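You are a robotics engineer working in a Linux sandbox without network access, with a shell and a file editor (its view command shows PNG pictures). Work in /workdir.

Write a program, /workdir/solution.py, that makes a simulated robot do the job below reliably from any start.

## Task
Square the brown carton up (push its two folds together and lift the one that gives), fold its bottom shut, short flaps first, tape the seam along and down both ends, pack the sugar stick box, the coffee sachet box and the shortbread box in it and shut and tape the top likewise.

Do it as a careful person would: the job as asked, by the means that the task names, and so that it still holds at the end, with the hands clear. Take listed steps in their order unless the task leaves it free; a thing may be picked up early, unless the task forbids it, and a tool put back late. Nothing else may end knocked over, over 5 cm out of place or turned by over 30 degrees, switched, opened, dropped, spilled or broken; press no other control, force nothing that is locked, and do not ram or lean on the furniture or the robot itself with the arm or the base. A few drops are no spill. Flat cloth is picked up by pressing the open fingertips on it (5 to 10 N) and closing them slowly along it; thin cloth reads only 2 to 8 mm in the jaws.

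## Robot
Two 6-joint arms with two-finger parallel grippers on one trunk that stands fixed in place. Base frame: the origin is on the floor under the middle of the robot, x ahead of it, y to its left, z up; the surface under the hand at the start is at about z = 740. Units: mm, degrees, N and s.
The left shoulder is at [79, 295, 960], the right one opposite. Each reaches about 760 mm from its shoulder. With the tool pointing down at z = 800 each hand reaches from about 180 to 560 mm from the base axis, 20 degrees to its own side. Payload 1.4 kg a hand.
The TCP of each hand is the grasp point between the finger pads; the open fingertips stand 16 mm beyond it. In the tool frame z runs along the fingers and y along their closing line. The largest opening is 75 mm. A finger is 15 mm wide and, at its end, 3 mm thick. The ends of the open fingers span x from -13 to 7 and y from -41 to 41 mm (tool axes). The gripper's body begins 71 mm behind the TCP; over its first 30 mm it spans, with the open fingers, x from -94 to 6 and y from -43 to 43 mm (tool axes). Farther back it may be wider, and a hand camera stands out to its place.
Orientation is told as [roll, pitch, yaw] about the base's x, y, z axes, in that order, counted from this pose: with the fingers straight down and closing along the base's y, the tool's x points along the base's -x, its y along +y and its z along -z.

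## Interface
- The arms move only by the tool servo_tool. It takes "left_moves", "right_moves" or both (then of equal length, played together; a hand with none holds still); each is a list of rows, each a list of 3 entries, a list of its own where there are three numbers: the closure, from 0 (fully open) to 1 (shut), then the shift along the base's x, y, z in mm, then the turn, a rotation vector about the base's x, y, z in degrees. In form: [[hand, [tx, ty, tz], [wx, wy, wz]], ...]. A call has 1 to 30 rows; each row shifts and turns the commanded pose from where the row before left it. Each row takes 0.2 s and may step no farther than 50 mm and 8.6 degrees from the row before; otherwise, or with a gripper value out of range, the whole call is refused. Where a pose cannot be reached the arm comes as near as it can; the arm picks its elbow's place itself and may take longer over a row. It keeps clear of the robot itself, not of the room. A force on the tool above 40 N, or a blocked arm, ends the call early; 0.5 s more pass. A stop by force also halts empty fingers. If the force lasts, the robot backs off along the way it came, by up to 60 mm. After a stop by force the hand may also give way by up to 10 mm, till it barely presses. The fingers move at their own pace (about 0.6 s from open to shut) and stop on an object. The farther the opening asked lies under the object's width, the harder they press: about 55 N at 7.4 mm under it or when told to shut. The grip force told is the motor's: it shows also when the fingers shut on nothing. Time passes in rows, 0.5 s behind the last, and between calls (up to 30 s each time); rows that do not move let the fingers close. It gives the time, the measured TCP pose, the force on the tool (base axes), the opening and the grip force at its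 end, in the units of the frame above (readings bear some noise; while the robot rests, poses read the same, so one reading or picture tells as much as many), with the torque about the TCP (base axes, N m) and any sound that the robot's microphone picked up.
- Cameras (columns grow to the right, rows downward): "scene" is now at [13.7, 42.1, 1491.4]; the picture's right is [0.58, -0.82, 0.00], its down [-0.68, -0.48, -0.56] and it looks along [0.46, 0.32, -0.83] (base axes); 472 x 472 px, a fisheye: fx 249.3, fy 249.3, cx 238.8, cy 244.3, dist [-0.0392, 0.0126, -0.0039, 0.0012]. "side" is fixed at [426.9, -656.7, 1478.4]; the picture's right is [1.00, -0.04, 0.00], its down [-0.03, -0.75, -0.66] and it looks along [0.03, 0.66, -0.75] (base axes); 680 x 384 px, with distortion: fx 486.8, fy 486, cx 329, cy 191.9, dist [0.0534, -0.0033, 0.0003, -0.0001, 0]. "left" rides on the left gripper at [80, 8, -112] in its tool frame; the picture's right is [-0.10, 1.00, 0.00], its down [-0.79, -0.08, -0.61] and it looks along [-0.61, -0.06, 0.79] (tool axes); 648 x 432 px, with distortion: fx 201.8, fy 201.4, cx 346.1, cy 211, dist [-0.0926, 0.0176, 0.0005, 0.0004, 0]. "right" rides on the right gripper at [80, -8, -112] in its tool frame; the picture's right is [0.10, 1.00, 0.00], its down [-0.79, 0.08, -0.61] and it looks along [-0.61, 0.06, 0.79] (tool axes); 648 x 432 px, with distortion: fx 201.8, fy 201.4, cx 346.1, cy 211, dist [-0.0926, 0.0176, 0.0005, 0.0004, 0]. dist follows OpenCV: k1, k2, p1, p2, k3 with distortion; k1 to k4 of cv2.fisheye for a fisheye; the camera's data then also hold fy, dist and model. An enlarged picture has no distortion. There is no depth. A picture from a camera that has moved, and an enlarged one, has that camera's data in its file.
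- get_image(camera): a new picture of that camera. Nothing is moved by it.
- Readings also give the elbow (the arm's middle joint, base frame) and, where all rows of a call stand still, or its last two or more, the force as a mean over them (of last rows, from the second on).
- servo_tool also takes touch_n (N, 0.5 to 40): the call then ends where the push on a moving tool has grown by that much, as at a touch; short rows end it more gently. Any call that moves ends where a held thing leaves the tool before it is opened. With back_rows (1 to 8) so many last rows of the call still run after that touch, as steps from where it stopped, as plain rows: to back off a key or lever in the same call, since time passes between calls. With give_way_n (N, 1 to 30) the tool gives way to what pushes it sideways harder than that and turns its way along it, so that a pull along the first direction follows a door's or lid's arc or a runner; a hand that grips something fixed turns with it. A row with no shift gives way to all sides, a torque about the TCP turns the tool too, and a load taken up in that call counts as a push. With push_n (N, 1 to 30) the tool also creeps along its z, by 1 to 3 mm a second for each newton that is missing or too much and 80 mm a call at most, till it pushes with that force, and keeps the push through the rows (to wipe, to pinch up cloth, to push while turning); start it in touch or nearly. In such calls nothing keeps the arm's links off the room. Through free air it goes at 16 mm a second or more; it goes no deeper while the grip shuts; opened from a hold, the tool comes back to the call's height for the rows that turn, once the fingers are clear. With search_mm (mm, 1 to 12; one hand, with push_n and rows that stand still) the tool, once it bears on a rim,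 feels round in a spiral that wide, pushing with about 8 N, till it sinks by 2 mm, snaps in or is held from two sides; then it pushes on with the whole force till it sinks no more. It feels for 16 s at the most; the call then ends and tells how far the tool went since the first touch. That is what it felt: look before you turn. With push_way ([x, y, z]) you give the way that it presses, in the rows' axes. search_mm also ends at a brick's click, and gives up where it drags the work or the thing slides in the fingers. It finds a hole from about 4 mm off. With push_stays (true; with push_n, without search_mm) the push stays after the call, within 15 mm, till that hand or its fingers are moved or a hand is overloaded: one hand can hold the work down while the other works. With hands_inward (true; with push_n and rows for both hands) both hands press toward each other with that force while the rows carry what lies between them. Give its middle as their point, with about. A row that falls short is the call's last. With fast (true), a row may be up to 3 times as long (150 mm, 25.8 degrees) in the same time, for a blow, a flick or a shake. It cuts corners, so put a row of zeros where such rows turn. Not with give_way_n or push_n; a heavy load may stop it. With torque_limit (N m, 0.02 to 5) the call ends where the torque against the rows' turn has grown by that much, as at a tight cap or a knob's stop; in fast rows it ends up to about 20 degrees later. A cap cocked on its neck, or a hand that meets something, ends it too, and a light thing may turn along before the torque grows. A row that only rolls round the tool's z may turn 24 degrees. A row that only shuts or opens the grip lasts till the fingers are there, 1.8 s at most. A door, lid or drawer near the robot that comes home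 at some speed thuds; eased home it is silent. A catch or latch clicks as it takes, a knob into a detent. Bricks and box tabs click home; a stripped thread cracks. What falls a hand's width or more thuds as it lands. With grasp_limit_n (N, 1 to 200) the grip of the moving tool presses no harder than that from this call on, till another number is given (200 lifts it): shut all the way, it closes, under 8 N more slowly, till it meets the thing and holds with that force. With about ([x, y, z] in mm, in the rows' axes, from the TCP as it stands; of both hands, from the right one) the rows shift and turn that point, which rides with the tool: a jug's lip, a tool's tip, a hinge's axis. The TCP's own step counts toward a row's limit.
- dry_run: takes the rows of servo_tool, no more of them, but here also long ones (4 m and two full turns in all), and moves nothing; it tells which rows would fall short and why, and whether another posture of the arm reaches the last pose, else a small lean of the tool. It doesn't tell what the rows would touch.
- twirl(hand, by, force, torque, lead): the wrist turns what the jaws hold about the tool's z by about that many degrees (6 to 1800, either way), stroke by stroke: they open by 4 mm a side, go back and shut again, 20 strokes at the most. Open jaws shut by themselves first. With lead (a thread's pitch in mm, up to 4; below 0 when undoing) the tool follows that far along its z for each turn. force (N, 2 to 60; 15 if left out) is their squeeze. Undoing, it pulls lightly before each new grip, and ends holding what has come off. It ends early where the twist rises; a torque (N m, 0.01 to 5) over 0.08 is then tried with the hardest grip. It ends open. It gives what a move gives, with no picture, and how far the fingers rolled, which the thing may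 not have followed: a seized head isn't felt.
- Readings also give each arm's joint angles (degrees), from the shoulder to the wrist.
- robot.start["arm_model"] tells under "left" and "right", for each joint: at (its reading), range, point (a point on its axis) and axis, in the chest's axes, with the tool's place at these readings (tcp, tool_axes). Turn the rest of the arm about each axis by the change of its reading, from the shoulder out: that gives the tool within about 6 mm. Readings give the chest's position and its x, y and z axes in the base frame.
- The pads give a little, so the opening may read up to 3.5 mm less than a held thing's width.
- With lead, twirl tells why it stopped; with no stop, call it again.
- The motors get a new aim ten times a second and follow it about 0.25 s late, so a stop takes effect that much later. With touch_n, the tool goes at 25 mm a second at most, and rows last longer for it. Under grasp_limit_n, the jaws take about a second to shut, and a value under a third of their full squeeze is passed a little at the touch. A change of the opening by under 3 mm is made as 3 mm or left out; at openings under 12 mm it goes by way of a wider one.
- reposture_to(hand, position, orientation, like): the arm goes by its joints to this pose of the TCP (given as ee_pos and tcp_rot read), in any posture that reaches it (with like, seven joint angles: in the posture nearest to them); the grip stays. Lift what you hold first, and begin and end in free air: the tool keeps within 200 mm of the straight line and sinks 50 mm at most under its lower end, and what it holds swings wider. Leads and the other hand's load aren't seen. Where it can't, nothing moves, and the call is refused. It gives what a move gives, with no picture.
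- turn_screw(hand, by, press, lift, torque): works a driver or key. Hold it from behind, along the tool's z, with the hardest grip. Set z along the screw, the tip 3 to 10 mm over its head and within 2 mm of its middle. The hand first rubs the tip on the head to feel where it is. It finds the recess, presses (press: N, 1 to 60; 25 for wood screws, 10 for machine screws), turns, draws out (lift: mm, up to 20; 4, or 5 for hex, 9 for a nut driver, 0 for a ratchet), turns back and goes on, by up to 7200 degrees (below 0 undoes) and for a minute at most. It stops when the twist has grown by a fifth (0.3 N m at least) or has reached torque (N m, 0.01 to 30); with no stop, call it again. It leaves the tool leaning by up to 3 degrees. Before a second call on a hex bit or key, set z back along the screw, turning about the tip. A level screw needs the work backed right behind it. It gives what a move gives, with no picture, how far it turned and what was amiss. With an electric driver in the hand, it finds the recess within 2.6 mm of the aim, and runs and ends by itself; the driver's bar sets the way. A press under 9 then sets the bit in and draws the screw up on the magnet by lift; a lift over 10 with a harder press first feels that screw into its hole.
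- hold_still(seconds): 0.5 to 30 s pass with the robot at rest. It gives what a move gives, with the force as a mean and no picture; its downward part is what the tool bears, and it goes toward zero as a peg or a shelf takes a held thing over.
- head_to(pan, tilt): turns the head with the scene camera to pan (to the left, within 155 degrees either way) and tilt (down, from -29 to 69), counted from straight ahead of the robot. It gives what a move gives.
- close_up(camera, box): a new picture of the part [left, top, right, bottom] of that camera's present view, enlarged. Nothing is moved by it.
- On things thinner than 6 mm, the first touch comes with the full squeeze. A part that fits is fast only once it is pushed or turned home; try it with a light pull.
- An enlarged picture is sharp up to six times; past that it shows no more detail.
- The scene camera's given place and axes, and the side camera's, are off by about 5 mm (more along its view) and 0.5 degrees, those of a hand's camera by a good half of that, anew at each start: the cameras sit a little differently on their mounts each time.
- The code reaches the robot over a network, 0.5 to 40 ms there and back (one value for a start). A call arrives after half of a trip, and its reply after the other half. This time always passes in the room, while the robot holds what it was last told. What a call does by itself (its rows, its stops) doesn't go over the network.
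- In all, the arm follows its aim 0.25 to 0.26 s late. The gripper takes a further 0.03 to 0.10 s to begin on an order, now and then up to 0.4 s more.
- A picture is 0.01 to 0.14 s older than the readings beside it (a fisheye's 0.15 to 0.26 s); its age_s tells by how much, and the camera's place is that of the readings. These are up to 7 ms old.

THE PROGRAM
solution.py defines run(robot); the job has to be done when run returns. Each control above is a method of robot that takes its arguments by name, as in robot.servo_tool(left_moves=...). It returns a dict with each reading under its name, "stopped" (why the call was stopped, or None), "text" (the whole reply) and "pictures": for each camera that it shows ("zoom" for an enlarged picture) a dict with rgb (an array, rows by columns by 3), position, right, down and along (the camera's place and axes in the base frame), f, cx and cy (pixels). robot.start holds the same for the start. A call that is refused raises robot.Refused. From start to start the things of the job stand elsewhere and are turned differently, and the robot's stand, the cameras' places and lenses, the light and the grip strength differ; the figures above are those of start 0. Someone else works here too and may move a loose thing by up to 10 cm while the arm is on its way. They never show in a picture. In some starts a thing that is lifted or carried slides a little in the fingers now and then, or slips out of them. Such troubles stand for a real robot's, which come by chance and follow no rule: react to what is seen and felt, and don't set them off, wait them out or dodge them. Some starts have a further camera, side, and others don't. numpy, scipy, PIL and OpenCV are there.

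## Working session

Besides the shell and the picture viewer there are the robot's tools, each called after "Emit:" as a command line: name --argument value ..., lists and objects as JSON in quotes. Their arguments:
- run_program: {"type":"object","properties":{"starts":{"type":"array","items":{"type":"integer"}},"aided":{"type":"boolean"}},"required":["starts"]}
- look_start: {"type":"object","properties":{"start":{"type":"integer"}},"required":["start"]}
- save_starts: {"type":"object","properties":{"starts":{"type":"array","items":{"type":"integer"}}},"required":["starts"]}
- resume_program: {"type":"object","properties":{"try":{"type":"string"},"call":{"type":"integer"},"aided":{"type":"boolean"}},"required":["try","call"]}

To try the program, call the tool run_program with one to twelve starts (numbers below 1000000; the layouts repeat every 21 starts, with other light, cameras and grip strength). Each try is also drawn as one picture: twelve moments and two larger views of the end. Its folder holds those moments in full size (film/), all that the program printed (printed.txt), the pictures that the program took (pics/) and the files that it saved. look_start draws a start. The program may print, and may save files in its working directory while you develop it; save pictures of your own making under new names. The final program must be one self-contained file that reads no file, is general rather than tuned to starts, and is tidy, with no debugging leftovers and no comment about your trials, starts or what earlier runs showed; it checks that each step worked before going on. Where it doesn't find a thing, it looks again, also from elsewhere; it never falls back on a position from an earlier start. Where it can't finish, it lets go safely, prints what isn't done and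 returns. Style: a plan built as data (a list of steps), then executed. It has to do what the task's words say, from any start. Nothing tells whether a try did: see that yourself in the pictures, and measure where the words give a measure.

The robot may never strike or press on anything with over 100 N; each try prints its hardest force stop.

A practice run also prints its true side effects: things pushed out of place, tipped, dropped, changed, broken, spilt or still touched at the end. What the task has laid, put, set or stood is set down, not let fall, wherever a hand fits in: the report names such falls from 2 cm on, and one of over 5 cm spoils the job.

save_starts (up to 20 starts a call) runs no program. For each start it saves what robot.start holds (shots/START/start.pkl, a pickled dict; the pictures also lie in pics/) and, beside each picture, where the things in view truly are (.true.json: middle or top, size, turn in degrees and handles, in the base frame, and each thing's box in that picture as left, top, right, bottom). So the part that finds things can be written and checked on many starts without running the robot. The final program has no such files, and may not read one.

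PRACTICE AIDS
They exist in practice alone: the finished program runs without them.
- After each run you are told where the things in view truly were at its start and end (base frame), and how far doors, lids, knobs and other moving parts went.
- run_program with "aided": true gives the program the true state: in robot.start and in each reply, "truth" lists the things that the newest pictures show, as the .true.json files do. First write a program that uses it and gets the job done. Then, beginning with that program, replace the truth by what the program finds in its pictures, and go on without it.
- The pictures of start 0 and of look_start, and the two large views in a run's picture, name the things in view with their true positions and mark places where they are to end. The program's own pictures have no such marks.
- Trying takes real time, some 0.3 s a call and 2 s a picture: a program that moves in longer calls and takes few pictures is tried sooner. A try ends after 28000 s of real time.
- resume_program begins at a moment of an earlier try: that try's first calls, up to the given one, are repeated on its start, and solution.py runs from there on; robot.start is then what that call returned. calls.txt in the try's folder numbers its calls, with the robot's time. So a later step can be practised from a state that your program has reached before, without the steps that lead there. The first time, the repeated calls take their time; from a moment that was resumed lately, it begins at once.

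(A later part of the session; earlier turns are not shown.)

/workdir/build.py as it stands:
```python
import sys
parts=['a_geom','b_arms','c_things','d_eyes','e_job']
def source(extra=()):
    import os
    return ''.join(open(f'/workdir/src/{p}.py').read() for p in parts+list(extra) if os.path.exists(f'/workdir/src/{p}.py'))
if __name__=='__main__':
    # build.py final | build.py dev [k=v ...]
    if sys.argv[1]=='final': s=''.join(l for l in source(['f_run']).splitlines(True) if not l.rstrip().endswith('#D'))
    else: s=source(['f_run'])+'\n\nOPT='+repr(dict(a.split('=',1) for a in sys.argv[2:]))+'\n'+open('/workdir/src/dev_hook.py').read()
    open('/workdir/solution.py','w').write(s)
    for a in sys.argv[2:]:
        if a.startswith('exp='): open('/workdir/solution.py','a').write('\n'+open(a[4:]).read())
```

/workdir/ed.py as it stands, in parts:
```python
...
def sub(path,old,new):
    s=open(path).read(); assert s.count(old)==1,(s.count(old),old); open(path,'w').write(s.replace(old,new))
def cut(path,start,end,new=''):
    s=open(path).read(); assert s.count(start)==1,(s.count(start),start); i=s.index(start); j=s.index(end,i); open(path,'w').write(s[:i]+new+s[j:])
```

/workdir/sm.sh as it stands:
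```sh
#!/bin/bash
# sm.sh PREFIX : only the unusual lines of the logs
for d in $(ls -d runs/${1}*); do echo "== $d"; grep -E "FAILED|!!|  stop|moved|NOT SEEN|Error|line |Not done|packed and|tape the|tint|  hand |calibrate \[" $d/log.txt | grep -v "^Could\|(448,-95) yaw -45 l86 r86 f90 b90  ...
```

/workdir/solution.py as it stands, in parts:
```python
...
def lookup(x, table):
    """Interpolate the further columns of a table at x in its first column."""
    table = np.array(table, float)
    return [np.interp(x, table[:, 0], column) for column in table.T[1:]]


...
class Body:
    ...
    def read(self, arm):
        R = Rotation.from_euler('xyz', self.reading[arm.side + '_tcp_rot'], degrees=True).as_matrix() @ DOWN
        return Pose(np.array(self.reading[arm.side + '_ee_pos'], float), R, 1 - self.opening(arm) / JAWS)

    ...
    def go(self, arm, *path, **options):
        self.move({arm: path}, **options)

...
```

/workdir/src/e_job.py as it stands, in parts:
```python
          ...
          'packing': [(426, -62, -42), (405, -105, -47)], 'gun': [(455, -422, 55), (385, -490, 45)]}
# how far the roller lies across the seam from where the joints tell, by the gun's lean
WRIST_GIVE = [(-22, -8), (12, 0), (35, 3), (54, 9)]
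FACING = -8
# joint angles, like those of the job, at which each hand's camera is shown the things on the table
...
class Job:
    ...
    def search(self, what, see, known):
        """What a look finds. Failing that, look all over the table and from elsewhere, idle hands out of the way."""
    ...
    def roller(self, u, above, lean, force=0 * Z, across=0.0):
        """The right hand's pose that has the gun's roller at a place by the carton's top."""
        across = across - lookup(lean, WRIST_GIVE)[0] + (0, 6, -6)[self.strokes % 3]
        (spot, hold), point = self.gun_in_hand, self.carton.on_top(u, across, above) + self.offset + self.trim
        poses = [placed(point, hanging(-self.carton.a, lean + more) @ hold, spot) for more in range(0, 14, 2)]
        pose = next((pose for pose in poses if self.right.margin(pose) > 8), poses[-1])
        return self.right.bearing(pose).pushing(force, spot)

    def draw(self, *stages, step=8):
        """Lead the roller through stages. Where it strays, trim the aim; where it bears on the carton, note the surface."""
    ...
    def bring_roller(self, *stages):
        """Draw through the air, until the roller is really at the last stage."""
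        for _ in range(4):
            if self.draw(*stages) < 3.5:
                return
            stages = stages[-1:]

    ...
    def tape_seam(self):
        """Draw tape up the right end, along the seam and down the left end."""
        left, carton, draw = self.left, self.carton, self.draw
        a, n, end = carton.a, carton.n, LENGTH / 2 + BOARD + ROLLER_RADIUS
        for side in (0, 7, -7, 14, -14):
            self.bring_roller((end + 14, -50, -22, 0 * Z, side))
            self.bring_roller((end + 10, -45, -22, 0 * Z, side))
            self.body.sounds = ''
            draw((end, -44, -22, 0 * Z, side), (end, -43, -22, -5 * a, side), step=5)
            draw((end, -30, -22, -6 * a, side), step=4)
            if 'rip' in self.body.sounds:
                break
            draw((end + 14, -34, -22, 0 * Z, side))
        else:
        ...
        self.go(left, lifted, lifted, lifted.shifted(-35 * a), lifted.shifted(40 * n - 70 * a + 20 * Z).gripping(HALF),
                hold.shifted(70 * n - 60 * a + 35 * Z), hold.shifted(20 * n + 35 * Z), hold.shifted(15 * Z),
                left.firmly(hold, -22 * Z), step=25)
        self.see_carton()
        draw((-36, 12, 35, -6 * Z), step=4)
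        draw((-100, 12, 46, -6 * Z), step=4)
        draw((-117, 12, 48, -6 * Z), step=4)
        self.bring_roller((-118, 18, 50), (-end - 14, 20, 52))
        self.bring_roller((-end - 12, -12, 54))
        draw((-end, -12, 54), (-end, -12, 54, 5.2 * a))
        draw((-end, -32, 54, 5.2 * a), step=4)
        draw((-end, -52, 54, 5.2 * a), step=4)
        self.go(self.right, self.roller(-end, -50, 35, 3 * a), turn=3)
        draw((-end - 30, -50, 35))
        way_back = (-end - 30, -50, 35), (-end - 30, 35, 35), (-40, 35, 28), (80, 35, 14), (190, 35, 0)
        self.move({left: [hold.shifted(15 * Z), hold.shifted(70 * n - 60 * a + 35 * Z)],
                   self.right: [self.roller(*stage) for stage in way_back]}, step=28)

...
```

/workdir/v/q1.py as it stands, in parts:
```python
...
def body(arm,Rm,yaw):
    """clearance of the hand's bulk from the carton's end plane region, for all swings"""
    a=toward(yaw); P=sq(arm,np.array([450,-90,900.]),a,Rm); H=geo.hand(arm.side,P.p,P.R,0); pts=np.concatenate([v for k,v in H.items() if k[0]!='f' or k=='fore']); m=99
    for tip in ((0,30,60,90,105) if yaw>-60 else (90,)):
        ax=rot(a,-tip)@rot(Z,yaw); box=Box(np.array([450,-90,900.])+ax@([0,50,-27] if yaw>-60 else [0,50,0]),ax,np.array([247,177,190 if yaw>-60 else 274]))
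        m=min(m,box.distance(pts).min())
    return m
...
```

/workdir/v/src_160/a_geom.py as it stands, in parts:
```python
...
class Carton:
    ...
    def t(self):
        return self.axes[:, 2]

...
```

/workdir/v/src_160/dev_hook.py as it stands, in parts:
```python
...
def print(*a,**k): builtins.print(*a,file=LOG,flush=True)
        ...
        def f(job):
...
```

```bash
cd /workdir && python3 - <<'E'
from ed import *
sub(J,"""# how far the roller lies across the seam from where the joints tell, by the gun's lean
WRIST_GIVE = [(-22, -8), (12, 0), (35, 3), (54, 9)]
""","""# how far beside the seam the roller is aimed, try after try, until the tape is heard to take
SIDESTEPS = (0, 7, -7, 14, -14)
""")
sub(J,"""        across = across - lookup(lean, WRIST_GIVE)[0] + (0, 6, -6)[self.strokes % 3]
""","""        across = across + SIDESTEPS[self.strokes % 3]
""")
sub(J,"for side in (0, 7, -7, 14, -14):\n            self.bring_roller((end + 14","for side in SIDESTEPS:\n            self.bring_roller((end + 14")
cut(J,"        self.bring_roller((-end - 12, -12, 54))\n","        way_back = ","""        for side in SIDESTEPS:
            self.bring_roller((-end - 12, -12, 54, 0 * Z, side))
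            self.body.sounds = ''
            draw((-end, -12, 54, 0 * Z, side), (-end, -12, 54, 5.2 * a, side))
            draw((-end, -32, 54, 5.2 * a, side), step=4)
            if 'rip' in self.body.sounds:
                break
            draw((-end - 12, -30, 54, 0 * Z, side))
        draw((-end, -52, 54, 5.2 * a, side), step=4)
        self.go(self.right, self.roller(-end, -50, 35, 3 * a, side), turn=3)
        draw((-end - 30, -50, 35))
""")
E
cat ed.py; sed -n '/def tape_seam/,/def rest_gun/p' src/e_job.py | tail -24; python3 build.py dev look=1 v=tape_seam; python3 -c "import ast;ast.parse(open('solution.py').read())"
```

```text
G,B,T,E,J,R=['/workdir/src/'+p+'.py' for p in ('a_geom','b_arms','c_things','d_eyes','e_job','f_run')]
def sub(path,old,new):
    s=open(path).read(); assert s.count(old)==1,(s.count(old),old); open(path,'w').write(s.replace(old,new))
def cut(path,start,end,new=''):
    s=open(path).read(); assert s.count(start)==1,(s.count(start),start); i=s.index(start); j=s.index(end,i); open(path,'w').write(s[:i]+new+s[j:])
        self.go(left, lifted, lifted, lifted.shifted(-35 * a), lifted.shifted(40 * n - 70 * a + 20 * Z).gripping(HALF),
                hold.shifted(70 * n - 60 * a + 35 * Z), hold.shifted(20 * n + 35 * Z), hold.shifted(15 * Z),
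                left.firmly(hold, -22 * Z), step=25)
        self.see_carton()
        draw((-36, 12, 35, -6 * Z), step=4)
        draw((-100, 12, 46, -6 * Z), step=4)
        draw((-117, 12, 48, -6 * Z), step=4)
        self.bring_roller((-118, 18, 50), (-end - 14, 20, 52))
        for side in SIDESTEPS:
            self.bring_roller((-end - 12, -12, 54, 0 * Z, side))
            self.body.sounds = ''
            draw((-end, -12, 54, 0 * Z, side), (-end, -12, 54, 5.2 * a, side))
            draw((-end, -32, 54, 5.2 * a, side), step=4)
            if 'rip' in self.body.sounds:
                break
            draw((-end - 12, -30, 54, 0 * Z, side))
        draw((-end, -52, 54, 5.2 * a, side), step=4)
        self.go(self.right, self.roller(-end, -50, 35, 3 * a, side), turn=3)
        draw((-end - 30, -50, 35))
        way_back = (-end - 30, -50, 35), (-end - 30, 35, 35), (-40, 35, 28), (80, 35, 14), (190, 35, 0)
        self.move({left: [hold.shifted(15 * Z), hold.shifted(70 * n - 60 * a + 35 * Z)],
                   self.right: [self.roller(*stage) for stage in way_back]}, step=28)

    def rest_gun(self):
```

Emit:
run_program --starts '[103,105,107,108,110,122]' --aided true

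```text
start 103: the program ran to its end; ended at 1317 s after 725 calls; force stops 0; side effects: none; picture: runs/164_start103/film.png
truly, at the start (base frame, mm): brown carton middle [459.0, -134.0, 742.0], turned -69.0 degrees; sugar stick box middle [308.0, 67.0, 758.0], turned 102.0 degrees; brown carton inside top [418.0, -150.0, 828.0], turned -69.0 degrees; coffee sachet box middle [484.0, 119.0, 760.0], turned -74.0 degrees; shortbread box middle [437.0, 260.0, 757.0], turned -154.0 degrees; brown carton front bottom flap middle [372.0, -167.0, 742.0], turned to 0.0 degrees (shut 90.0, open 0.0); brown carton left bottom flap middle [363.0, -133.0, 749.0], turned to 0.0 degrees (shut 90.0, open 0.0); brown carton back bottom flap middle [433.0, -326.0, 752.0], turned to 0.0 degrees (shut 90.0, open 0.0); brown carton left wall middle [447.0, -101.0, 749.0], turned to 2.0 degrees (shut 90.0, open 0.0); brown carton back wall middle [520.0, -292.0, 752.0], turned to 178.0 degrees (shut 90.0, open 0.0); brown carton left top flap middle [531.0, -69.0, 749.0], turned to 0.0 degrees (shut 90.0, open 0.0); brown carton front top flap middle [547.0, -100.0, 742.0], turned to 0.0 degrees (shut 90.0, open 0.0); brown carton back top flap middle [608.0, -259.0, 752.0], turned to 0.0 degrees (shut 90.0, open 0.0); red tape gun middle [474.0, -510.0, 769.0], turned 14.0 degrees
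truly, at the end (base frame, mm): brown carton middle [488.0, -10.0, 792.0], turned -35.0 degrees; sugar stick box middle [504.0, -80.0, 765.0], turned 148.0 degrees; brown carton inside top [439.0, -81.0, 748.0], turned -35.0 degrees; coffee sachet box middle [465.0, -143.0, 767.0], turned -34.0 degrees; shortbread box middle [467.0, -138.0, 804.0], turned 146.0 degrees; red tape gun middle [478.0, -510.0, 769.0], turned 14.0 degrees; brown carton back wall middle [394.0, -156.0, 792.0], turned to 92.2 degrees (shut 90.0, open 0.0); brown carton back top flap middle [419.0, -121.0, 843.0], turned to 90.1 degrees (shut 90.0, open 0.0)
truly, parts that move: brown carton front bottom flap turns from 90 (shut) to 0 (open) degrees: 0 at the start, -0.9 to 90.3 on the way, 90 at the end; brown carton left bottom flap turns from 90 (shut) to 0 (open) degrees: 0 at the start, 0 to 144.6 on the way, 89.7 at the end; brown carton back bottom flap turns from 90 (shut) to 0 (open) degrees: 0 at the start, -2.8 to 90.3 on the way, 90 at the end; brown carton left wall turns from 90 (shut) to 0 (open) degrees: 2 at the start, 2 to 135 on the way, 87.8 at the end; brown carton back wall turns from 90 (shut) to 0 (open) degrees: 178 at the start, 45 to 178 on the way, 92.2 at the end; brown carton left top flap turns from 90 (shut) to 0 (open) degrees: 0 at the start, 0 to 145.3 on the way, 90 at the end; brown carton front top flap turns from 90 (shut) to 0 (open) degrees: 0 at the start, -2.6 to 90.3 on the way, 90.2 at the end; brown carton back top flap turns from 90 (shut) to 0 (open) degrees: 0 at the start, -1.9 to 90.3 on the way, 90.1 at the end
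1 troubles | The carton is packed and taped. | stops 1

start 105: the program ran to its end; ended at 1232 s after 666 calls; force stops 0; side effects: none; picture: runs/164_start105/film.png
truly, at the start (base frame, mm): brown carton middle [418.0, -45.0, 742.0], turned -94.0 degrees; sugar stick box middle [376.0, 278.0, 758.0], turned -68.0 degrees; brown carton inside top [373.0, -42.0, 828.0], turned -94.0 degrees; coffee sachet box middle [395.0, 153.0, 760.0], turned -14.0 degrees; shortbread box middle [524.0, 367.0, 757.0], turned -8.0 degrees; brown carton front bottom flap middle [324.0, -39.0, 742.0], turned to 0.0 degrees (shut 90.0, open 0.0); brown carton left bottom flap middle [330.0, -4.0, 749.0], turned to 0.0 degrees (shut 90.0, open 0.0); brown carton back bottom flap middle [313.0, -208.0, 752.0], turned to 0.0 degrees (shut 90.0, open 0.0); brown carton left wall middle [420.0, -10.0, 749.0], turned to 2.0 degrees (shut 90.0, open 0.0); brown carton back wall middle [407.0, -214.0, 752.0], turned to 178.0 degrees (shut 90.0, open 0.0); brown carton right bottom flap middle [315.0, -244.0, 745.0], turned to -0.0 degrees (shut 90.0, open 0.0); brown carton right wall middle [405.0, -249.0, 745.0], turned to 2.0 degrees (shut 90.0, open 0.0); brown carton front top flap middle [511.0, -51.0, 742.0], turned to 0.0 degrees (shut 90.0, open 0.0); brown carton left top flap middle [510.0, -15.0, 749.0], turned to 0.0 degrees (shut 90.0, open 0.0); brown carton back top flap middle [500.0, -220.0, 752.0], turned to 0.0 degrees (shut 90.0, open 0.0); brown carton right top flap middle [494.0, -255.0, 745.0], turned to -0.0 degrees (shut 90.0, open 0.0)
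truly, at the end (base frame, mm): brown carton middle [487.0, -12.0, 792.0], turned -36.0 degrees; sugar stick box middle [502.0, -86.0, 765.0], turned -35.0 degrees; brown carton inside top [437.0, -82.0, 748.0], turned -36.0 degrees; coffee sachet box middle [460.0, -148.0, 767.0], turned -36.0 degrees; shortbread box middle [459.0, -144.0, 804.0], turned -34.0 degrees; brown carton back wall middle [391.0, -156.0, 792.0], turned to 92.1 degrees (shut 90.0, open 0.0); red tape gun middle [618.0, -426.0, 769.0], turned 3.0 degrees
truly, parts that move: brown carton front bottom flap turns from 90 (shut) to 0 (open) degrees: 0 at the start, -0.4 to 90.3 on the way, 90 at the end; brown carton left bottom flap turns from 90 (shut) to 0 (open) degrees: 0 at the start, 0 to 144.6 on the way, 89.7 at the end; brown carton back bottom flap turns from 90 (shut) to 0 (open) degrees: 0 at the start, -3.1 to 90.3 on the way, 90 at the end; brown carton left wall turns from 90 (shut) to 0 (open) degrees: 2 at the start, 2 to 135 on the way, 87.9 at the end; brown carton back wall turns from 90 (shut) to 0 (open) degrees: 178 at the start, 45 to 178 on the way, 92.1 at the end; brown carton right bottom flap turns from 90 (shut) to 0 (open) degrees: -0 at the start, -0 to 100 on the way, 89.7 at the end; brown carton right wall turns from 90 (shut) to 0 (open) degrees: 2 at the start, 2 to 135 on the way, 87.9 at the end; brown carton front top flap turns from 90 (shut) to 0 (open) degrees: 0 at the start, -2.9 to 90.3 on the way, 90.3 at the end
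0 troubles | The carton is packed and taped. | stops 0

start 107: the program ran to its end; ended at 1241 s after 663 calls; force stops 0; side effects: none; picture: runs/164_start107/film.png
truly, at the start (base frame, mm): brown carton middle [339.0, -45.0, 742.0], turned -90.0 degrees; sugar stick box middle [318.0, 294.0, 758.0], turned 85.0 degrees; brown carton inside top [294.0, -45.0, 828.0], turned -90.0 degrees; coffee sachet box middle [410.0, 192.0, 760.0], turned -80.0 degrees; shortbread box middle [564.0, 231.0, 757.0], turned -20.0 degrees; brown carton left wall middle [339.0, -10.0, 749.0], turned to 2.0 degrees (shut 90.0, open 0.0); brown carton front bottom flap middle [245.0, -44.0, 742.0], turned to 0.0 degrees (shut 90.0, open 0.0); brown carton left bottom flap middle [249.0, -9.0, 749.0], turned to 0.0 degrees (shut 90.0, open 0.0); brown carton left top flap middle [429.0, -10.0, 749.0], turned to 0.0 degrees (shut 90.0, open 0.0); brown carton front top flap middle [433.0, -45.0, 742.0], turned to 0.0 degrees (shut 90.0, open 0.0); brown carton back wall middle [338.0, -215.0, 752.0], turned to 178.0 degrees (shut 90.0, open 0.0); brown carton back bottom flap middle [244.0, -214.0, 752.0], turned to 0.0 degrees (shut 90.0, open 0.0); brown carton back top flap middle [432.0, -215.0, 752.0], turned to 0.0 degrees (shut 90.0, open 0.0); brown carton right wall middle [338.0, -250.0, 745.0], turned to 2.0 degrees (shut 90.0, open 0.0); brown carton right bottom flap middle [248.0, -249.0, 745.0], turned to -0.0 degrees (shut 90.0, open 0.0); brown carton right top flap middle [428.0, -250.0, 745.0], turned to -0.0 degrees (shut 90.0, open 0.0)
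truly, at the end (base frame, mm): brown carton middle [488.0, -15.0, 792.0], turned -35.0 degrees; sugar stick box middle [506.0, -88.0, 765.0], turned 146.0 degrees; brown carton inside top [438.0, -85.0, 748.0], turned -35.0 degrees; coffee sachet box middle [462.0, -148.0, 767.0], turned -35.0 degrees; shortbread box middle [462.0, -148.0, 804.0], turned -35.0 degrees; red tape gun middle [425.0, -492.0, 769.0], turned 31.0 degrees; brown carton back wall middle [393.0, -160.0, 792.0], turned to 92.2 degrees (shut 90.0, open 0.0); brown carton back top flap middle [418.0, -125.0, 843.0], turned to 90.2 degrees (shut 90.0, open 0.0)
truly, parts that move: brown carton left wall turns from 90 (shut) to 0 (open) degrees: 2 at the start, 2 to 135 on the way, 87.8 at the end; brown carton front bottom flap turns from 90 (shut) to 0 (open) degrees: 0 at the start, -0.4 to 90.3 on the way, 90 at the end; brown carton left bottom flap turns from 90 (shut) to 0 (open) degrees: 0 at the start, 0 to 145.5 on the way, 89.7 at the end; brown carton left top flap turns from 90 (shut) to 0 (open) degrees: 0 at the start, 0 to 145.6 on the way, 90 at the end; brown carton front top flap turns from 90 (shut) to 0 (open) degrees: 0 at the start, -2.6 to 90.3 on the way, 90.3 at the end; brown carton back wall turns from 90 (shut) to 0 (open) degrees: 178 at the start, 45 to 178 on the way, 92.2 at the end; brown carton back bottom flap turns from 90 (shut) to 0 (open) degrees: 0 at the start, -3.2 to 90.3 on the way, 90 at the end; brown carton back top flap turns from 90 (shut) to 0 (open) degrees: 0 at the start, -1.6 to 90.3 on the way, 90.2 at the end
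0 troubles | The carton is packed and taped. | stops 0

start 108: the program ran to its end; ended at 1251 s after 675 calls; force stops 0; side effects: none; picture: runs/164_start108/film.png
truly, at the start (base frame, mm): brown carton middle [495.0, -15.0, 742.0], turned -90.0 degrees; sugar stick box middle [438.0, 166.0, 758.0], turned 31.0 degrees; brown carton inside top [450.0, -15.0, 828.0], turned -90.0 degrees; coffee sachet box middle [497.0, 315.0, 760.0], turned 73.0 degrees; shortbread box middle [648.0, 229.0, 757.0], turned 134.0 degrees; brown carton front bottom flap middle [401.0, -15.0, 742.0], turned to 0.0 degrees (shut 90.0, open 0.0); brown carton left bottom flap middle [405.0, 20.0, 749.0], turned to 0.0 degrees (shut 90.0, open 0.0); brown carton back bottom flap middle [401.0, -185.0, 752.0], turned to 0.0 degrees (shut 90.0, open 0.0); brown carton right bottom flap middle [405.0, -220.0, 745.0], turned to -0.0 degrees (shut 90.0, open 0.0); brown carton left wall middle [495.0, 20.0, 749.0], turned to 2.0 degrees (shut 90.0, open 0.0); brown carton back wall middle [495.0, -185.0, 752.0], turned to 178.0 degrees (shut 90.0, open 0.0); brown carton right wall middle [495.0, -220.0, 745.0], turned to 2.0 degrees (shut 90.0, open 0.0); brown carton left top flap middle [585.0, 20.0, 749.0], turned to 0.0 degrees (shut 90.0, open 0.0); brown carton front top flap middle [589.0, -15.0, 742.0], turned to 0.0 degrees (shut 90.0, open 0.0); brown carton back top flap middle [589.0, -185.0, 752.0], turned to 0.0 degrees (shut 90.0, open 0.0); brown carton right top flap middle [585.0, -220.0, 745.0], turned to -0.0 degrees (shut 90.0, open 0.0)
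truly, at the end (base frame, mm): brown carton middle [487.0, -13.0, 792.0], turned -36.0 degrees; sugar stick box middle [503.0, -86.0, 765.0], turned -36.0 degrees; brown carton inside top [436.0, -83.0, 748.0], turned -36.0 degrees; coffee sachet box middle [462.0, -149.0, 767.0], turned -36.0 degrees; shortbread box middle [462.0, -141.0, 804.0], turned 145.0 degrees; red tape gun middle [544.0, -467.0, 769.0], turned 9.0 degrees; brown carton back wall middle [390.0, -157.0, 792.0], turned to 92.2 degrees (shut 90.0, open 0.0)
truly, parts that move: brown carton front bottom flap turns from 90 (shut) to 0 (open) degrees: 0 at the start, -0.9 to 90.3 on the way, 90 at the end; brown carton left bottom flap turns from 90 (shut) to 0 (open) degrees: 0 at the start, 0 to 146.4 on the way, 89.7 at the end; brown carton back bottom flap turns from 90 (shut) to 0 (open) degrees: 0 at the start, -2.5 to 90.3 on the way, 90 at the end; brown carton right bottom flap turns from 90 (shut) to 0 (open) degrees: -0 at the start, -0 to 103.1 on the way, 89.7 at the end; brown carton left wall turns from 90 (shut) to 0 (open) degrees: 2 at the start, 2 to 135 on the way, 87.8 at the end; brown carton back wall turns from 90 (shut) to 0 (open) degrees: 178 at the start, 45 to 178 on the way, 92.2 at the end; brown carton right wall turns from 90 (shut) to 0 (open) degrees: 2 at the start, 2 to 135 on the way, 87.8 at the end; brown carton left top flap turns from 90 (shut) to 0 (open) degrees: 0 at the start, 0 to 145 on the way, 90 at the end
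0 troubles | The carton is packed and taped. | stops 0

start 110: the program ran to its end; ended at 1315 s after 700 calls; force stops 0; side effects: none; picture: runs/164_start110/film.png
truly, at the start (base frame, mm): brown carton middle [473.0, -170.0, 742.0], turned -81.0 degrees; sugar stick box middle [483.0, 203.0, 758.0], turned -169.0 degrees; brown carton inside top [429.0, -177.0, 828.0], turned -81.0 degrees; coffee sachet box middle [754.0, 114.0, 760.0], turned 80.0 degrees; shortbread box middle [615.0, 42.0, 757.0], turned 88.0 degrees; brown carton left bottom flap middle [379.0, -149.0, 749.0], turned to 0.0 degrees (shut 90.0, open 0.0); brown carton front bottom flap middle [381.0, -184.0, 742.0], turned to 0.0 degrees (shut 90.0, open 0.0); brown carton left wall middle [468.0, -136.0, 749.0], turned to 2.0 degrees (shut 90.0, open 0.0); brown carton back bottom flap middle [406.0, -352.0, 752.0], turned to 0.0 degrees (shut 90.0, open 0.0); brown carton left top flap middle [557.0, -122.0, 749.0], turned to 0.0 degrees (shut 90.0, open 0.0); brown carton right bottom flap middle [415.0, -386.0, 745.0], turned to -0.0 degrees (shut 90.0, open 0.0); brown carton back wall middle [499.0, -338.0, 752.0], turned to 178.0 degrees (shut 90.0, open 0.0); brown carton front top flap middle [566.0, -156.0, 742.0], turned to 0.0 degrees (shut 90.0, open 0.0); brown carton right wall middle [504.0, -373.0, 745.0], turned to 2.0 degrees (shut 90.0, open 0.0); brown carton back top flap middle [591.0, -324.0, 752.0], turned to 0.0 degrees (shut 90.0, open 0.0); brown carton right top flap middle [593.0, -360.0, 745.0], turned to -0.0 degrees (shut 90.0, open 0.0)
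truly, at the end (base frame, mm): brown carton middle [490.0, -13.0, 792.0], turned -38.0 degrees; sugar stick box middle [504.0, -86.0, 765.0], turned 142.0 degrees; brown carton inside top [437.0, -82.0, 748.0], turned -38.0 degrees; coffee sachet box middle [463.0, -150.0, 767.0], turned 142.0 degrees; shortbread box middle [460.0, -143.0, 804.0], turned 142.0 degrees; brown carton back wall middle [389.0, -155.0, 792.0], turned to 92.1 degrees (shut 90.0, open 0.0); brown carton back top flap middle [415.0, -120.0, 843.0], turned to 90.1 degrees (shut 90.0, open 0.0)
truly, parts that move: brown carton left bottom flap turns from 90 (shut) to 0 (open) degrees: 0 at the start, 0 to 144.1 on the way, 89.7 at the end; brown carton front bottom flap turns from 90 (shut) to 0 (open) degrees: 0 at the start, -0.4 to 90.3 on the way, 90 at the end; brown carton left wall turns from 90 (shut) to 0 (open) degrees: 2 at the start, 2 to 135 on the way, 87.9 at the end; brown carton back bottom flap turns from 90 (shut) to 0 (open) degrees: 0 at the start, -3.1 to 90.3 on the way, 90 at the end; brown carton left top flap turns from 90 (shut) to 0 (open) degrees: 0 at the start, 0 to 141.8 on the way, 90 at the end; brown carton right bottom flap turns from 90 (shut) to 0 (open) degrees: -0 at the start, -0.2 to 91.8 on the way, 89.7 at the end; brown carton back wall turns from 90 (shut) to 0 (open) degrees: 178 at the start, 45 to 178 on the way, 92.1 at the end; brown carton front top flap turns from 90 (shut) to 0 (open) degrees: 0 at the start, -2.7 to 90.3 on the way, 90.2 at the end
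0 troubles | The carton is packed and taped. | stops 0

start 122: the program ran to its end; ended at 1195 s after 639 calls; force stops 0; side effects: none; picture: runs/164_start122/film.png
truly, at the start (base frame, mm): brown carton middle [336.0, -73.0, 742.0], turned -89.0 degrees; sugar stick box middle [271.0, 160.0, 758.0], turned -99.0 degrees; brown carton inside top [291.0, -74.0, 828.0], turned -89.0 degrees; coffee sachet box middle [377.0, 213.0, 760.0], turned 115.0 degrees; shortbread box middle [530.0, 179.0, 757.0], turned -92.0 degrees; brown carton left wall middle [335.0, -38.0, 749.0], turned to 2.0 degrees (shut 90.0, open 0.0); brown carton front bottom flap middle [242.0, -75.0, 742.0], turned to 0.0 degrees (shut 90.0, open 0.0); brown carton left bottom flap middle [245.0, -40.0, 749.0], turned to 0.0 degrees (shut 90.0, open 0.0); brown carton back wall middle [338.0, -243.0, 752.0], turned to 178.0 degrees (shut 90.0, open 0.0); brown carton back bottom flap middle [245.0, -245.0, 752.0], turned to 0.0 degrees (shut 90.0, open 0.0); brown carton front top flap middle [429.0, -72.0, 742.0], turned to 0.0 degrees (shut 90.0, open 0.0); brown carton left top flap middle [425.0, -37.0, 749.0], turned to 0.0 degrees (shut 90.0, open 0.0); brown carton back top flap middle [432.0, -242.0, 752.0], turned to 0.0 degrees (shut 90.0, open 0.0); leaflet middle [652.0, -211.0, 873.0], turned -96.0 degrees
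truly, at the end (base frame, mm): brown carton middle [442.0, -113.0, 792.0], turned -52.0 degrees; sugar stick box middle [439.0, -186.0, 765.0], turned -51.0 degrees; brown carton inside top [373.0, -166.0, 748.0], turned -52.0 degrees; coffee sachet box middle [379.0, -236.0, 767.0], turned 128.0 degrees; shortbread box middle [381.0, -232.0, 804.0], turned -51.0 degrees; brown carton back wall middle [309.0, -225.0, 792.0], turned to 92.1 degrees (shut 90.0, open 0.0); brown carton back top flap middle [343.0, -198.0, 843.0], turned to 89.9 degrees (shut 90.0, open 0.0); brown carton right top flap middle [423.0, -232.0, 839.0], turned to 90.0 degrees (shut 90.0, open 0.0); red tape gun middle [523.0, -546.0, 769.0], turned 2.0 degrees; brown carton right wall middle [450.0, -265.0, 792.0], turned to 87.9 degrees (shut 90.0, open 0.0); brown carton back bottom flap middle [343.0, -198.0, 742.0], turned to 90.0 degrees (shut 90.0, open 0.0); brown carton front top flap middle [408.0, -140.0, 843.0], turned to 90.3 degrees (shut 90.0, open 0.0); brown carton left top flap middle [328.0, -106.0, 838.0], turned to 90.9 degrees (shut 90.0, open 0.0)
truly, parts that move: brown carton left wall turns from 90 (shut) to 0 (open) degrees: 2 at the start, 2 to 135 on the way, 87.9 at the end; brown carton front bottom flap turns from 90 (shut) to 0 (open) degrees: 0 at the start, -0.5 to 90.3 on the way, 90 at the end; brown carton left bottom flap turns from 90 (shut) to 0 (open) degrees: 0 at the start, 0 to 145.8 on the way, 89.7 at the end; brown carton back wall turns from 90 (shut) to 0 (open) degrees: 178 at the start, 45 to 178 on the way, 92.1 at the end; brown carton back bottom flap turns from 90 (shut) to 0 (open) degrees: 0 at the start, -3.3 to 90.3 on the way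, 90 at the end; brown carton front top flap turns from 90 (shut) to 0 (open) degrees: 0 at the start, -2.9 to 90.3 on the way, 90.3 at the end; brown carton left top flap turns from 90 (shut) to 0 (open) degrees: 0 at the start, 0 to 149.6 on the way, 90.9 at the end; brown carton back top flap turns from 90 (shut) to 0 (open) degrees: 0 at the start, -1.2 to 90.3 on the way, 89.9 at the end
0 troubles | The carton is packed and taped. | stops 0
```

```bash
cd /workdir && cat > v/wg.py <<'E'
import glob,re,sys,numpy as np
for d in sorted(glob.glob(f'/workdir/runs/{sys.argv[1]}*')):
    L=open(d+'/log.txt').read().split('\n'); rows=[]
    for l in L:
        m=re.search(r'\((\d+),(-?\d+)\) yaw (-?\d+).*rol\[([^\]]*)\] true\[([^\]]*)\]',l)
        if m: rows.append((int(m[3]),np.array(m[4].split(),float),np.array(m[5].split(),float)))
        if re.match(r'\d+ #\d+ t=\d+ tape the',l) and rows:
            def g(f):
                x=[(t[1]-r[1],t[1]) for y,r,t in rows if f(r)]
                return f'{np.mean([a for a,b in x]):+3.0f} [{min(b for a,b in x):+3.0f},{max(b for a,b in x):+3.0f}]' if x else '-'
            print(d.split('/')[-1],rows[0][0],len(rows),'near',g(lambda r:138>r[0]>125 and r[2]<-5),'top',g(lambda r:40<r[0]<120 and 5<r[2]<15),'top1',g(lambda r:-125<r[0]<-20 and r[2]<15),'far',g(lambda r:-142<r[0]<-128 and r[2]<-5)); rows=[]
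E
python3 v/wg.py 164; grep -h "FAILED\|stop" runs/164_start103/log.txt; grep -h roller runs/164*/log.txt | cut -c1-110
```

```text
164_start103 -36 29 near  -4 [ -2, -1] top  -1 [ -1, +4] top1  +0 [ -1, +3] far  +2 [ +1,+11]
164_start103 -35 29 near - top  -2 [ -3, +2] top1  -2 [ -6, -3] far  +1 [ -6, +6]
164_start105 -36 29 near  -6 [ -7, -3] top - top1  -2 [ -5, -2] far  +1 [ +2, +8]
164_start105 -36 32 near  -6 [ -7, -2] top  -0 [ -3, +5] top1  -2 [ -6, -2] far  -0 [ -5, +2]
164_start107 -36 31 near  -5 [ -4, -1] top  -1 [ -2, +4] top1  -5 [ -8, -4] far  -6 [ -9, +2]
164_start107 -35 29 near  -5 [ -7, -3] top  -1 [ -4, +2] top1  -5 [ -9, -4] far  -4 [ -7, -1]
164_start108 -35 29 near  -7 [ -9, -5] top  +1 [ +2, +4] top1  -3 [ -7, +0] far  -4 [ -4, -4]
164_start108 -36 29 near  -4 [ -3, +0] top  +0 [ -1, +5] top1  -3 [ -6, -4] far  -4 [-13, -0]
164_start110 -37 27 near  -7 [-13, -7] top  +1 [ -3, -0] top1  +5 [ +4, +6] far  +8 [ +6,+13]
164_start110 -38 29 near  -7 [ -8, -4] top  +1 [ -1, +3] top1  +3 [ -1, -0] far  +6 [ -0, +6]
164_start122 -54 30 near  -3 [ -2, +2] top  -1 [ +0, +5] top1  +0 [ -1, +5] far  +0 [ -5, +5]
164_start122 -52 33 near  -5 [ -3, -1] top  -2 [ -3, +1] top1  -2 [ -7, +3] far  -3 [-10, -0]
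  stop 444 stopped in row 4 (left hand): the held thing left the tool; the commanded pose is now the measured one
FAILED pack the sugar stick box: the held thing has left the fingers | 444 (436,-66) yaw -42 
   see 330 roller seen-read [-2.   1.3 -3.4] turn [-1.2  1.2  0.6] err [-0.2  1.1  0.8]
   see 627 roller seen-read [ -2.5  29.6 -12.8] turn [4.9 2.  2.9] err [-3.   2.4 -0.5]
   see 294 roller seen-read [-8.1  6.8  0.8] turn [-0.2  1.1  2.7] err [2.7 0.5 0.3]
   see 572 roller seen-read [-6.1  2.8 -2.9] turn [-0.3  1.3  2.5] err [ 0.4 -1.4  0.5]
   see 296 roller seen-read [-3.6 -1.6 -3.7] turn [-0.7  1.5  1.6] err [-1.8  0.8  0.8]
   see 575 roller seen-read [-3.7  0.6 -1.5] turn [-0.2  0.8  2.9] err [ 0.2 -0.7  0.4]
   see 310 roller seen-read [-2.3 -2.2  2.5] turn [-0.   1.1  2.5] err [-0.3  0.2  0.6]
   see 587 roller seen-read [-5.7 -3.3  2.8] turn [-0.5  1.2  2.2] err [0.6 0.9 0.2]
   see 337 roller seen-read [-3.7  1.8  1.4] turn [-0.8  0.6  3.6] err [-2.2 -1.   0.8]
   see 612 roller seen-read [-3.6  0.6  3.8] turn [-0.2  0.6  2.5] err [-2.   0.6  0.5]
   see 264 roller seen-read [-7.1 -3.2  1.9] turn [0.7 1.4 2.4] err [0.7 0.4 0.5]
   see 543 roller seen-read [-5.6 13.   4. ] turn [3.3 1.8 1. ] err [ 1.3  1.6 -0.1]
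```

```bash
cd /workdir && python3 - <<'E'
from ed import *
sub(J,"""# how far beside the seam the roller""","""# how far the roller lies across the seam from where the joints tell, by the gun's lean
WRIST_GIVE = [(-22, -5), (12, 0)]
# how far beside the seam the roller""")
sub(J,"across = across + SIDESTEPS[self.strokes % 3]","across = across - lookup(lean, WRIST_GIVE)[0] + SIDESTEPS[self.strokes % 3]")
E
./sm.sh 162_start94 | cut -c1-900; cat v/g7.py; sed -n 585,625p runs/162_start94/track.txt | sed 's/mv<//;s/sug.*| / /;s/l9. r9. f9. b9.//' | cut -c1-170
```

```text
== runs/162_start94
 see 9 calibrate [-0.3 -0.4 -7.3] [-0.09, -0.21, -0.18]; hand left 12 0.9 max 14; hand right 12 0.84 max 20;FAILED take the tape gun to the bottom: injected | 267 (431,-90) yaw -36 shut
 see 288 gun moved [-43.6 -12.3]
 see 294 gun moved [-24.5 -31.2]
14 #372 t=736 bottom: (438,-96) -35 20r 1snap
 tintmin 14; tintmin 16;FAILED take the tape gun to the top: injected | 585 (436,-86) yaw -36 shut
 see 603 gun moved [27.4 -107.3]
 see 606 gun moved [-28.8 34.6]
 see 608 gun err [28 -30.8 -74.1] moved [28.1 -30.9]
 see 610 gun moved [-28.7 30.3]
 see 612 gun err [-35.9 -7.8 50 ] moved [-35.2 -7.3]
FAILED lay the tape gun ready: the tape gun cannot be taken where it is | 612 (436,-86) yaw -36 l88 r88 f52 b53
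 see 621 gun moved [64.7 -27 ]
 see 624 gun moved [-28.6 34.5]
 see 626 gun err [-34.3 -8 48.5] moved [-34.5 -8.2]
FAILED lay the tape gun ready: the tape gun cannot be taken where it is | 626 (436,-86) yaw -36 l88 r88 f52 b53
 see 635 gun moved [63.5 -26.4]
 see 638 gun moved [-28.7 35.4]
 see 640 gun err [-36.4 -8.5 51.2] moved [-36.4 -9.7]
FAILED lay the tape gun ready: the tape gun cannot be taken where it is | 640 (436,-86) yaw -36 l88 r88 f52 b53
 see 649 gun moved [64.8 -26 ]
 see 652 gun moved [-28.3 35.4]
 see 654 gun err [-36.3 -9.2 52.2] moved [-36.4 -10.4]
FAILED lay the tape gun ready: the tape gun cannot be taken where it is | 654 (436,-86) yaw -36 l88 r88 f52 b53
 see 663 gun moved [64.6 -25.3]
 see 666 gun moved [-28.6 34.8]
 see 668 gun err [-36.4 -9.1 51.1] moved [-36.4 -9.2]
FAILED lay the tape gun ready: the tape gun cannot be taken where it is | 668 (436,-86) yaw -36 l88 r88 f52 b53
Not done: lay the tape gun ready, hold the top shut, take the tape gun to the top, tape the top, lay the tape gun beside the top, see that the top is 
import sys; A=sys.argv[1:]; sys.argv=sys.argv[:1]
exec(open('/workdir/v/g6.py').read())
ims=[]
for a in A:
    d,n=a.split(':'); L=pickle.load(open(glob.glob(f'runs/{d}*/looks.pkl')[0],'rb')); c=Carton(440,-92,-34,flaps=dict.fromkeys(SIDES,90.))
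    for l in L:
        if l['kind']=='carton' and l.get('result'): c=unplain(l['result'])
        if l['kind']=='gun' and l['n']==int(n): break
    l['pic']['rgb']=cv2.imdecode(l['png'],1); v=View(l['pic'],l['mount'],l['wood'],balls(l))
    e=Eyes(None); e.look=lambda p:v; g=e.gun(unplain(l['guess']),c.panels(),True,l['anywhere'])
    im=l['pic']['rgb'][...,::-1].copy(); im[v.shows('orange')]=(0,200,255); im[v.shows('red')]=(0,0,255)
    cv2.polylines(im,[cv2.convexHull(v.pixels(np.concatenate([p.points() for p in c.panels()])).astype(np.int32))],1,(255,0,0))
    if g:
        for s in gun_outline(g.centre,g.axes,v.position): cv2.polylines(im,[cv2.convexHull(v.pixels(s).astype(np.int32))],1,(0,255,0))
    cv2.putText(im,a,(3,14),0,.5,(0,0,0)); ims.append(im)
while len(ims)%3: ims.append(0*im)
cv2.imwrite('v/a.png',np.vstack([np.hstack(ims[i:i+3]) for i in range(0,len(ims),3)]))
585 close look<look<mv | (436,-86) yaw -36  | red[483,-394,896]180?  l[362,-33,858]51 r[613,-211,981]0
586 get_i post_mortem | (436,-86) yaw -36  | red[483,-394,896]180?  l[362,-33,858]51 r[613,-211,981]0
587 close post_mortem | (436,-86) yaw -36  | red[483,-394,896]180?  l[362,-33,858]51 r[613,-211,981]0
588 get_i post_mortem | (436,-86) yaw -36  | red[483,-394,896]180?  l[362,-33,858]51 r[613,-211,981]0
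589 close post_mortem | (436,-86) yaw -36  | red[483,-394,896]180?  l[362,-33,858]51 r[613,-211,981]0
590 servo let_go | (436,-86) yaw -36  | red[483,-394,896]180?  l[362,-33,858]51 r[575,-265,992]0
591 servo let_go | (436,-86) yaw -36 l88 r88 f53 b53 | red[594,-145,769]-118  l[365,-35,927]51 r[575,-264,992]0
592 servo rise<let_go | (436,-86) yaw -36 l88 r88 f53 b53 | red[594,-145,769]-118  l[365,-36,967]51 r[575,-264,992]0
593 servo travel<travel | (436,-86) yaw -36 l88 r88 f53 b53 | red[594,-145,769]-118  l[264,518,982]75 r[575,-264,992]0
594 servo travel<travel | (436,-86) yaw -36 l88 r88 f53 b53 | red[594,-145,769]-118  l[263,518,982]75 r[262,-518,975]75
595 repos stay<anchor<travel | (436,-86) yaw -36 l88 r88 f53 b53 | red[594,-145,769]-118?  l[263,518,982]75 r[261,-520,979]75
596 close look<look<gun | (436,-86) yaw -36 l88 r88 f53 b53 | red[594,-145,769]-118?  l[263,518,982]75 r[261,-520,979]75
597 close look<look<gun | (436,-86) yaw -36 l88 r88 f53 b53 | red[594,-145,769]-118?  l[263,518,982]75 r[261,-520,979]75
598 close look<look<gun | (436,-86) yaw -36 l88 r88 f53 b53 | red[594,-145,769]-118?  l[263,518,982]75 r[261,-520,979]75
599 servo travel<travel | (436,-86) yaw -36 l88 r88 f53 b53 | red[594,-145,769]-118  l[263,518,982]75 r[589,-186,881]30
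600 servo settle<drag_gun | (436,-86) yaw -36 l88 r88 f53 b53 | red[594,-145,769]-118  l[263,518,982]75 r[590,-186,852]30
601 servo drag_gun<move_gun | (436,-86) yaw -36 l88 r88 f52 b53 | red[590,-216,769]-112  l[263,518,982]75 r[593,-282,874]30
602 servo travel<travel | (436,-86) yaw -36 l88 r88 f52 b53 | red[590,-216,769]-112  l[263,518,982]75 r[262,-522,980]75
603 close look<look<gun | (436,-86) yaw -36 l88 r88 f52 b53 | red[590,-216,769]-112?  l[263,518,982]75 r[262,-522,980]75
604 close look<look<gun | (436,-86) yaw -36 l88 r88 f52 b53 | red[590,-216,769]-112?  l[263,518,982]75 r[262,-522,980]75
605 servo travel<travel | (436,-86) yaw -36 l88 r88 f52 b53 | red[590,-216,769]-112  l[263,518,982]75 r[643,-238,844]75
606 close look<look<gun | (436,-86) yaw -36 l88 r88 f52 b53 | red[590,-216,769]-112  l[263,518,982]75 r[643,-238,844]75
607 servo travel<travel | (436,-86) yaw -36 l88 r88 f52 b53 | red[590,-216,769]-112  l[263,518,982]75 r[579,-193,844]75
608 close look<look<gun | (436,-86) yaw -36 l88 r88 f52 b53 | red[590,-216,769]-112  l[263,518,982]75 r[579,-193,844]75
609 servo travel<travel | (436,-86) yaw -36 l88 r88 f52 b53 | red[590,-216,769]-112  l[263,518,982]75 r[638,-229,841]75
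610 close look<look<gun | (436,-86) yaw -36 l88 r88 f52 b53 | red[590,-216,769]-112  l[263,518,982]75 r[638,-229,841]75
611 servo travel<travel | (436,-86) yaw -36 l88 r88 f52 b53 | red[590,-216,769]-112  l[263,518,982]75 r[578,-193,841]75
612 close look<look<gun | (436,-86) yaw -36 l88 r88 f52 b53 | red[590,-216,769]-112  l[263,518,982]75 r[578,-193,841]75
613 get_i post_mortem | (436,-86) yaw -36 l88 r88 f52 b53 | red[590,-216,769]-112  l[263,518,982]75 r[578,-193,841]75
614 close post_mortem | (436,-86) yaw -36 l88 r88 f52 b53 | red[590,-216,769]-112  l[263,518,982]75 r[578,-193,841]75
615 get_i post_mortem | (436,-86) yaw -36 l88 r88 f52 b53 | red[590,-216,769]-112  l[263,518,982]75 r[578,-193,841]75
616 close post_mortem | (436,-86) yaw -36 l88 r88 f52 b53 | red[590,-216,769]-112  l[263,518,982]75 r[578,-193,841]75
617 servo let_go | (436,-86) yaw -36 l88 r88 f52 b53 | red[590,-216,769]-112  l[263,518,982]75 r[570,-213,904]75
618 servo let_go | (436,-86) yaw -36 l88 r88 f52 b53 | red[590,-216,769]-112  l[238,502,1045]75 r[570,-214,903]75
619 servo travel<travel | (436,-86) yaw -36 l88 r88 f52 b53 | red[590,-216,769]-112  l[262,517,984]75 r[570,-214,903]75
620 servo travel<travel | (436,-86) yaw -36 l88 r88 f52 b53 | red[590,-216,769]-112  l[262,517,983]75 r[260,-521,980]75
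621 close look<look<gun | (436,-86) yaw -36 l88 r88 f52 b53 | red[590,-216,769]-112?  l[262,517,983]75 r[260,-521,980]75
622 close look<look<gun | (436,-86) yaw -36 l88 r88 f52 b53 | red[590,-216,769]-112?  l[262,517,983]75 r[260,-521,980]75
623 servo travel<travel | (436,-86) yaw -36 l88 r88 f52 b53 | red[590,-216,769]-112  l[262,517,983]75 r[643,-237,846]75
624 close look<look<gun | (436,-86) yaw -36 l88 r88 f52 b53 | red[590,-216,769]-112  l[262,517,983]75 r[643,-237,846]75
625 servo travel<travel | (436,-86) yaw -36 l88 r88 f52 b53 | red[590,-216,769]-112  l[262,516,983]75 r[579,-193,845]75
```

```bash
cd /workdir && python3 v/g7.py 162_start94:603 162_start94:604 162_start94:606 162_start94:608 162_start94:610 162_start94:612 2>&1 | tail -3
```

```text
(no output)
```

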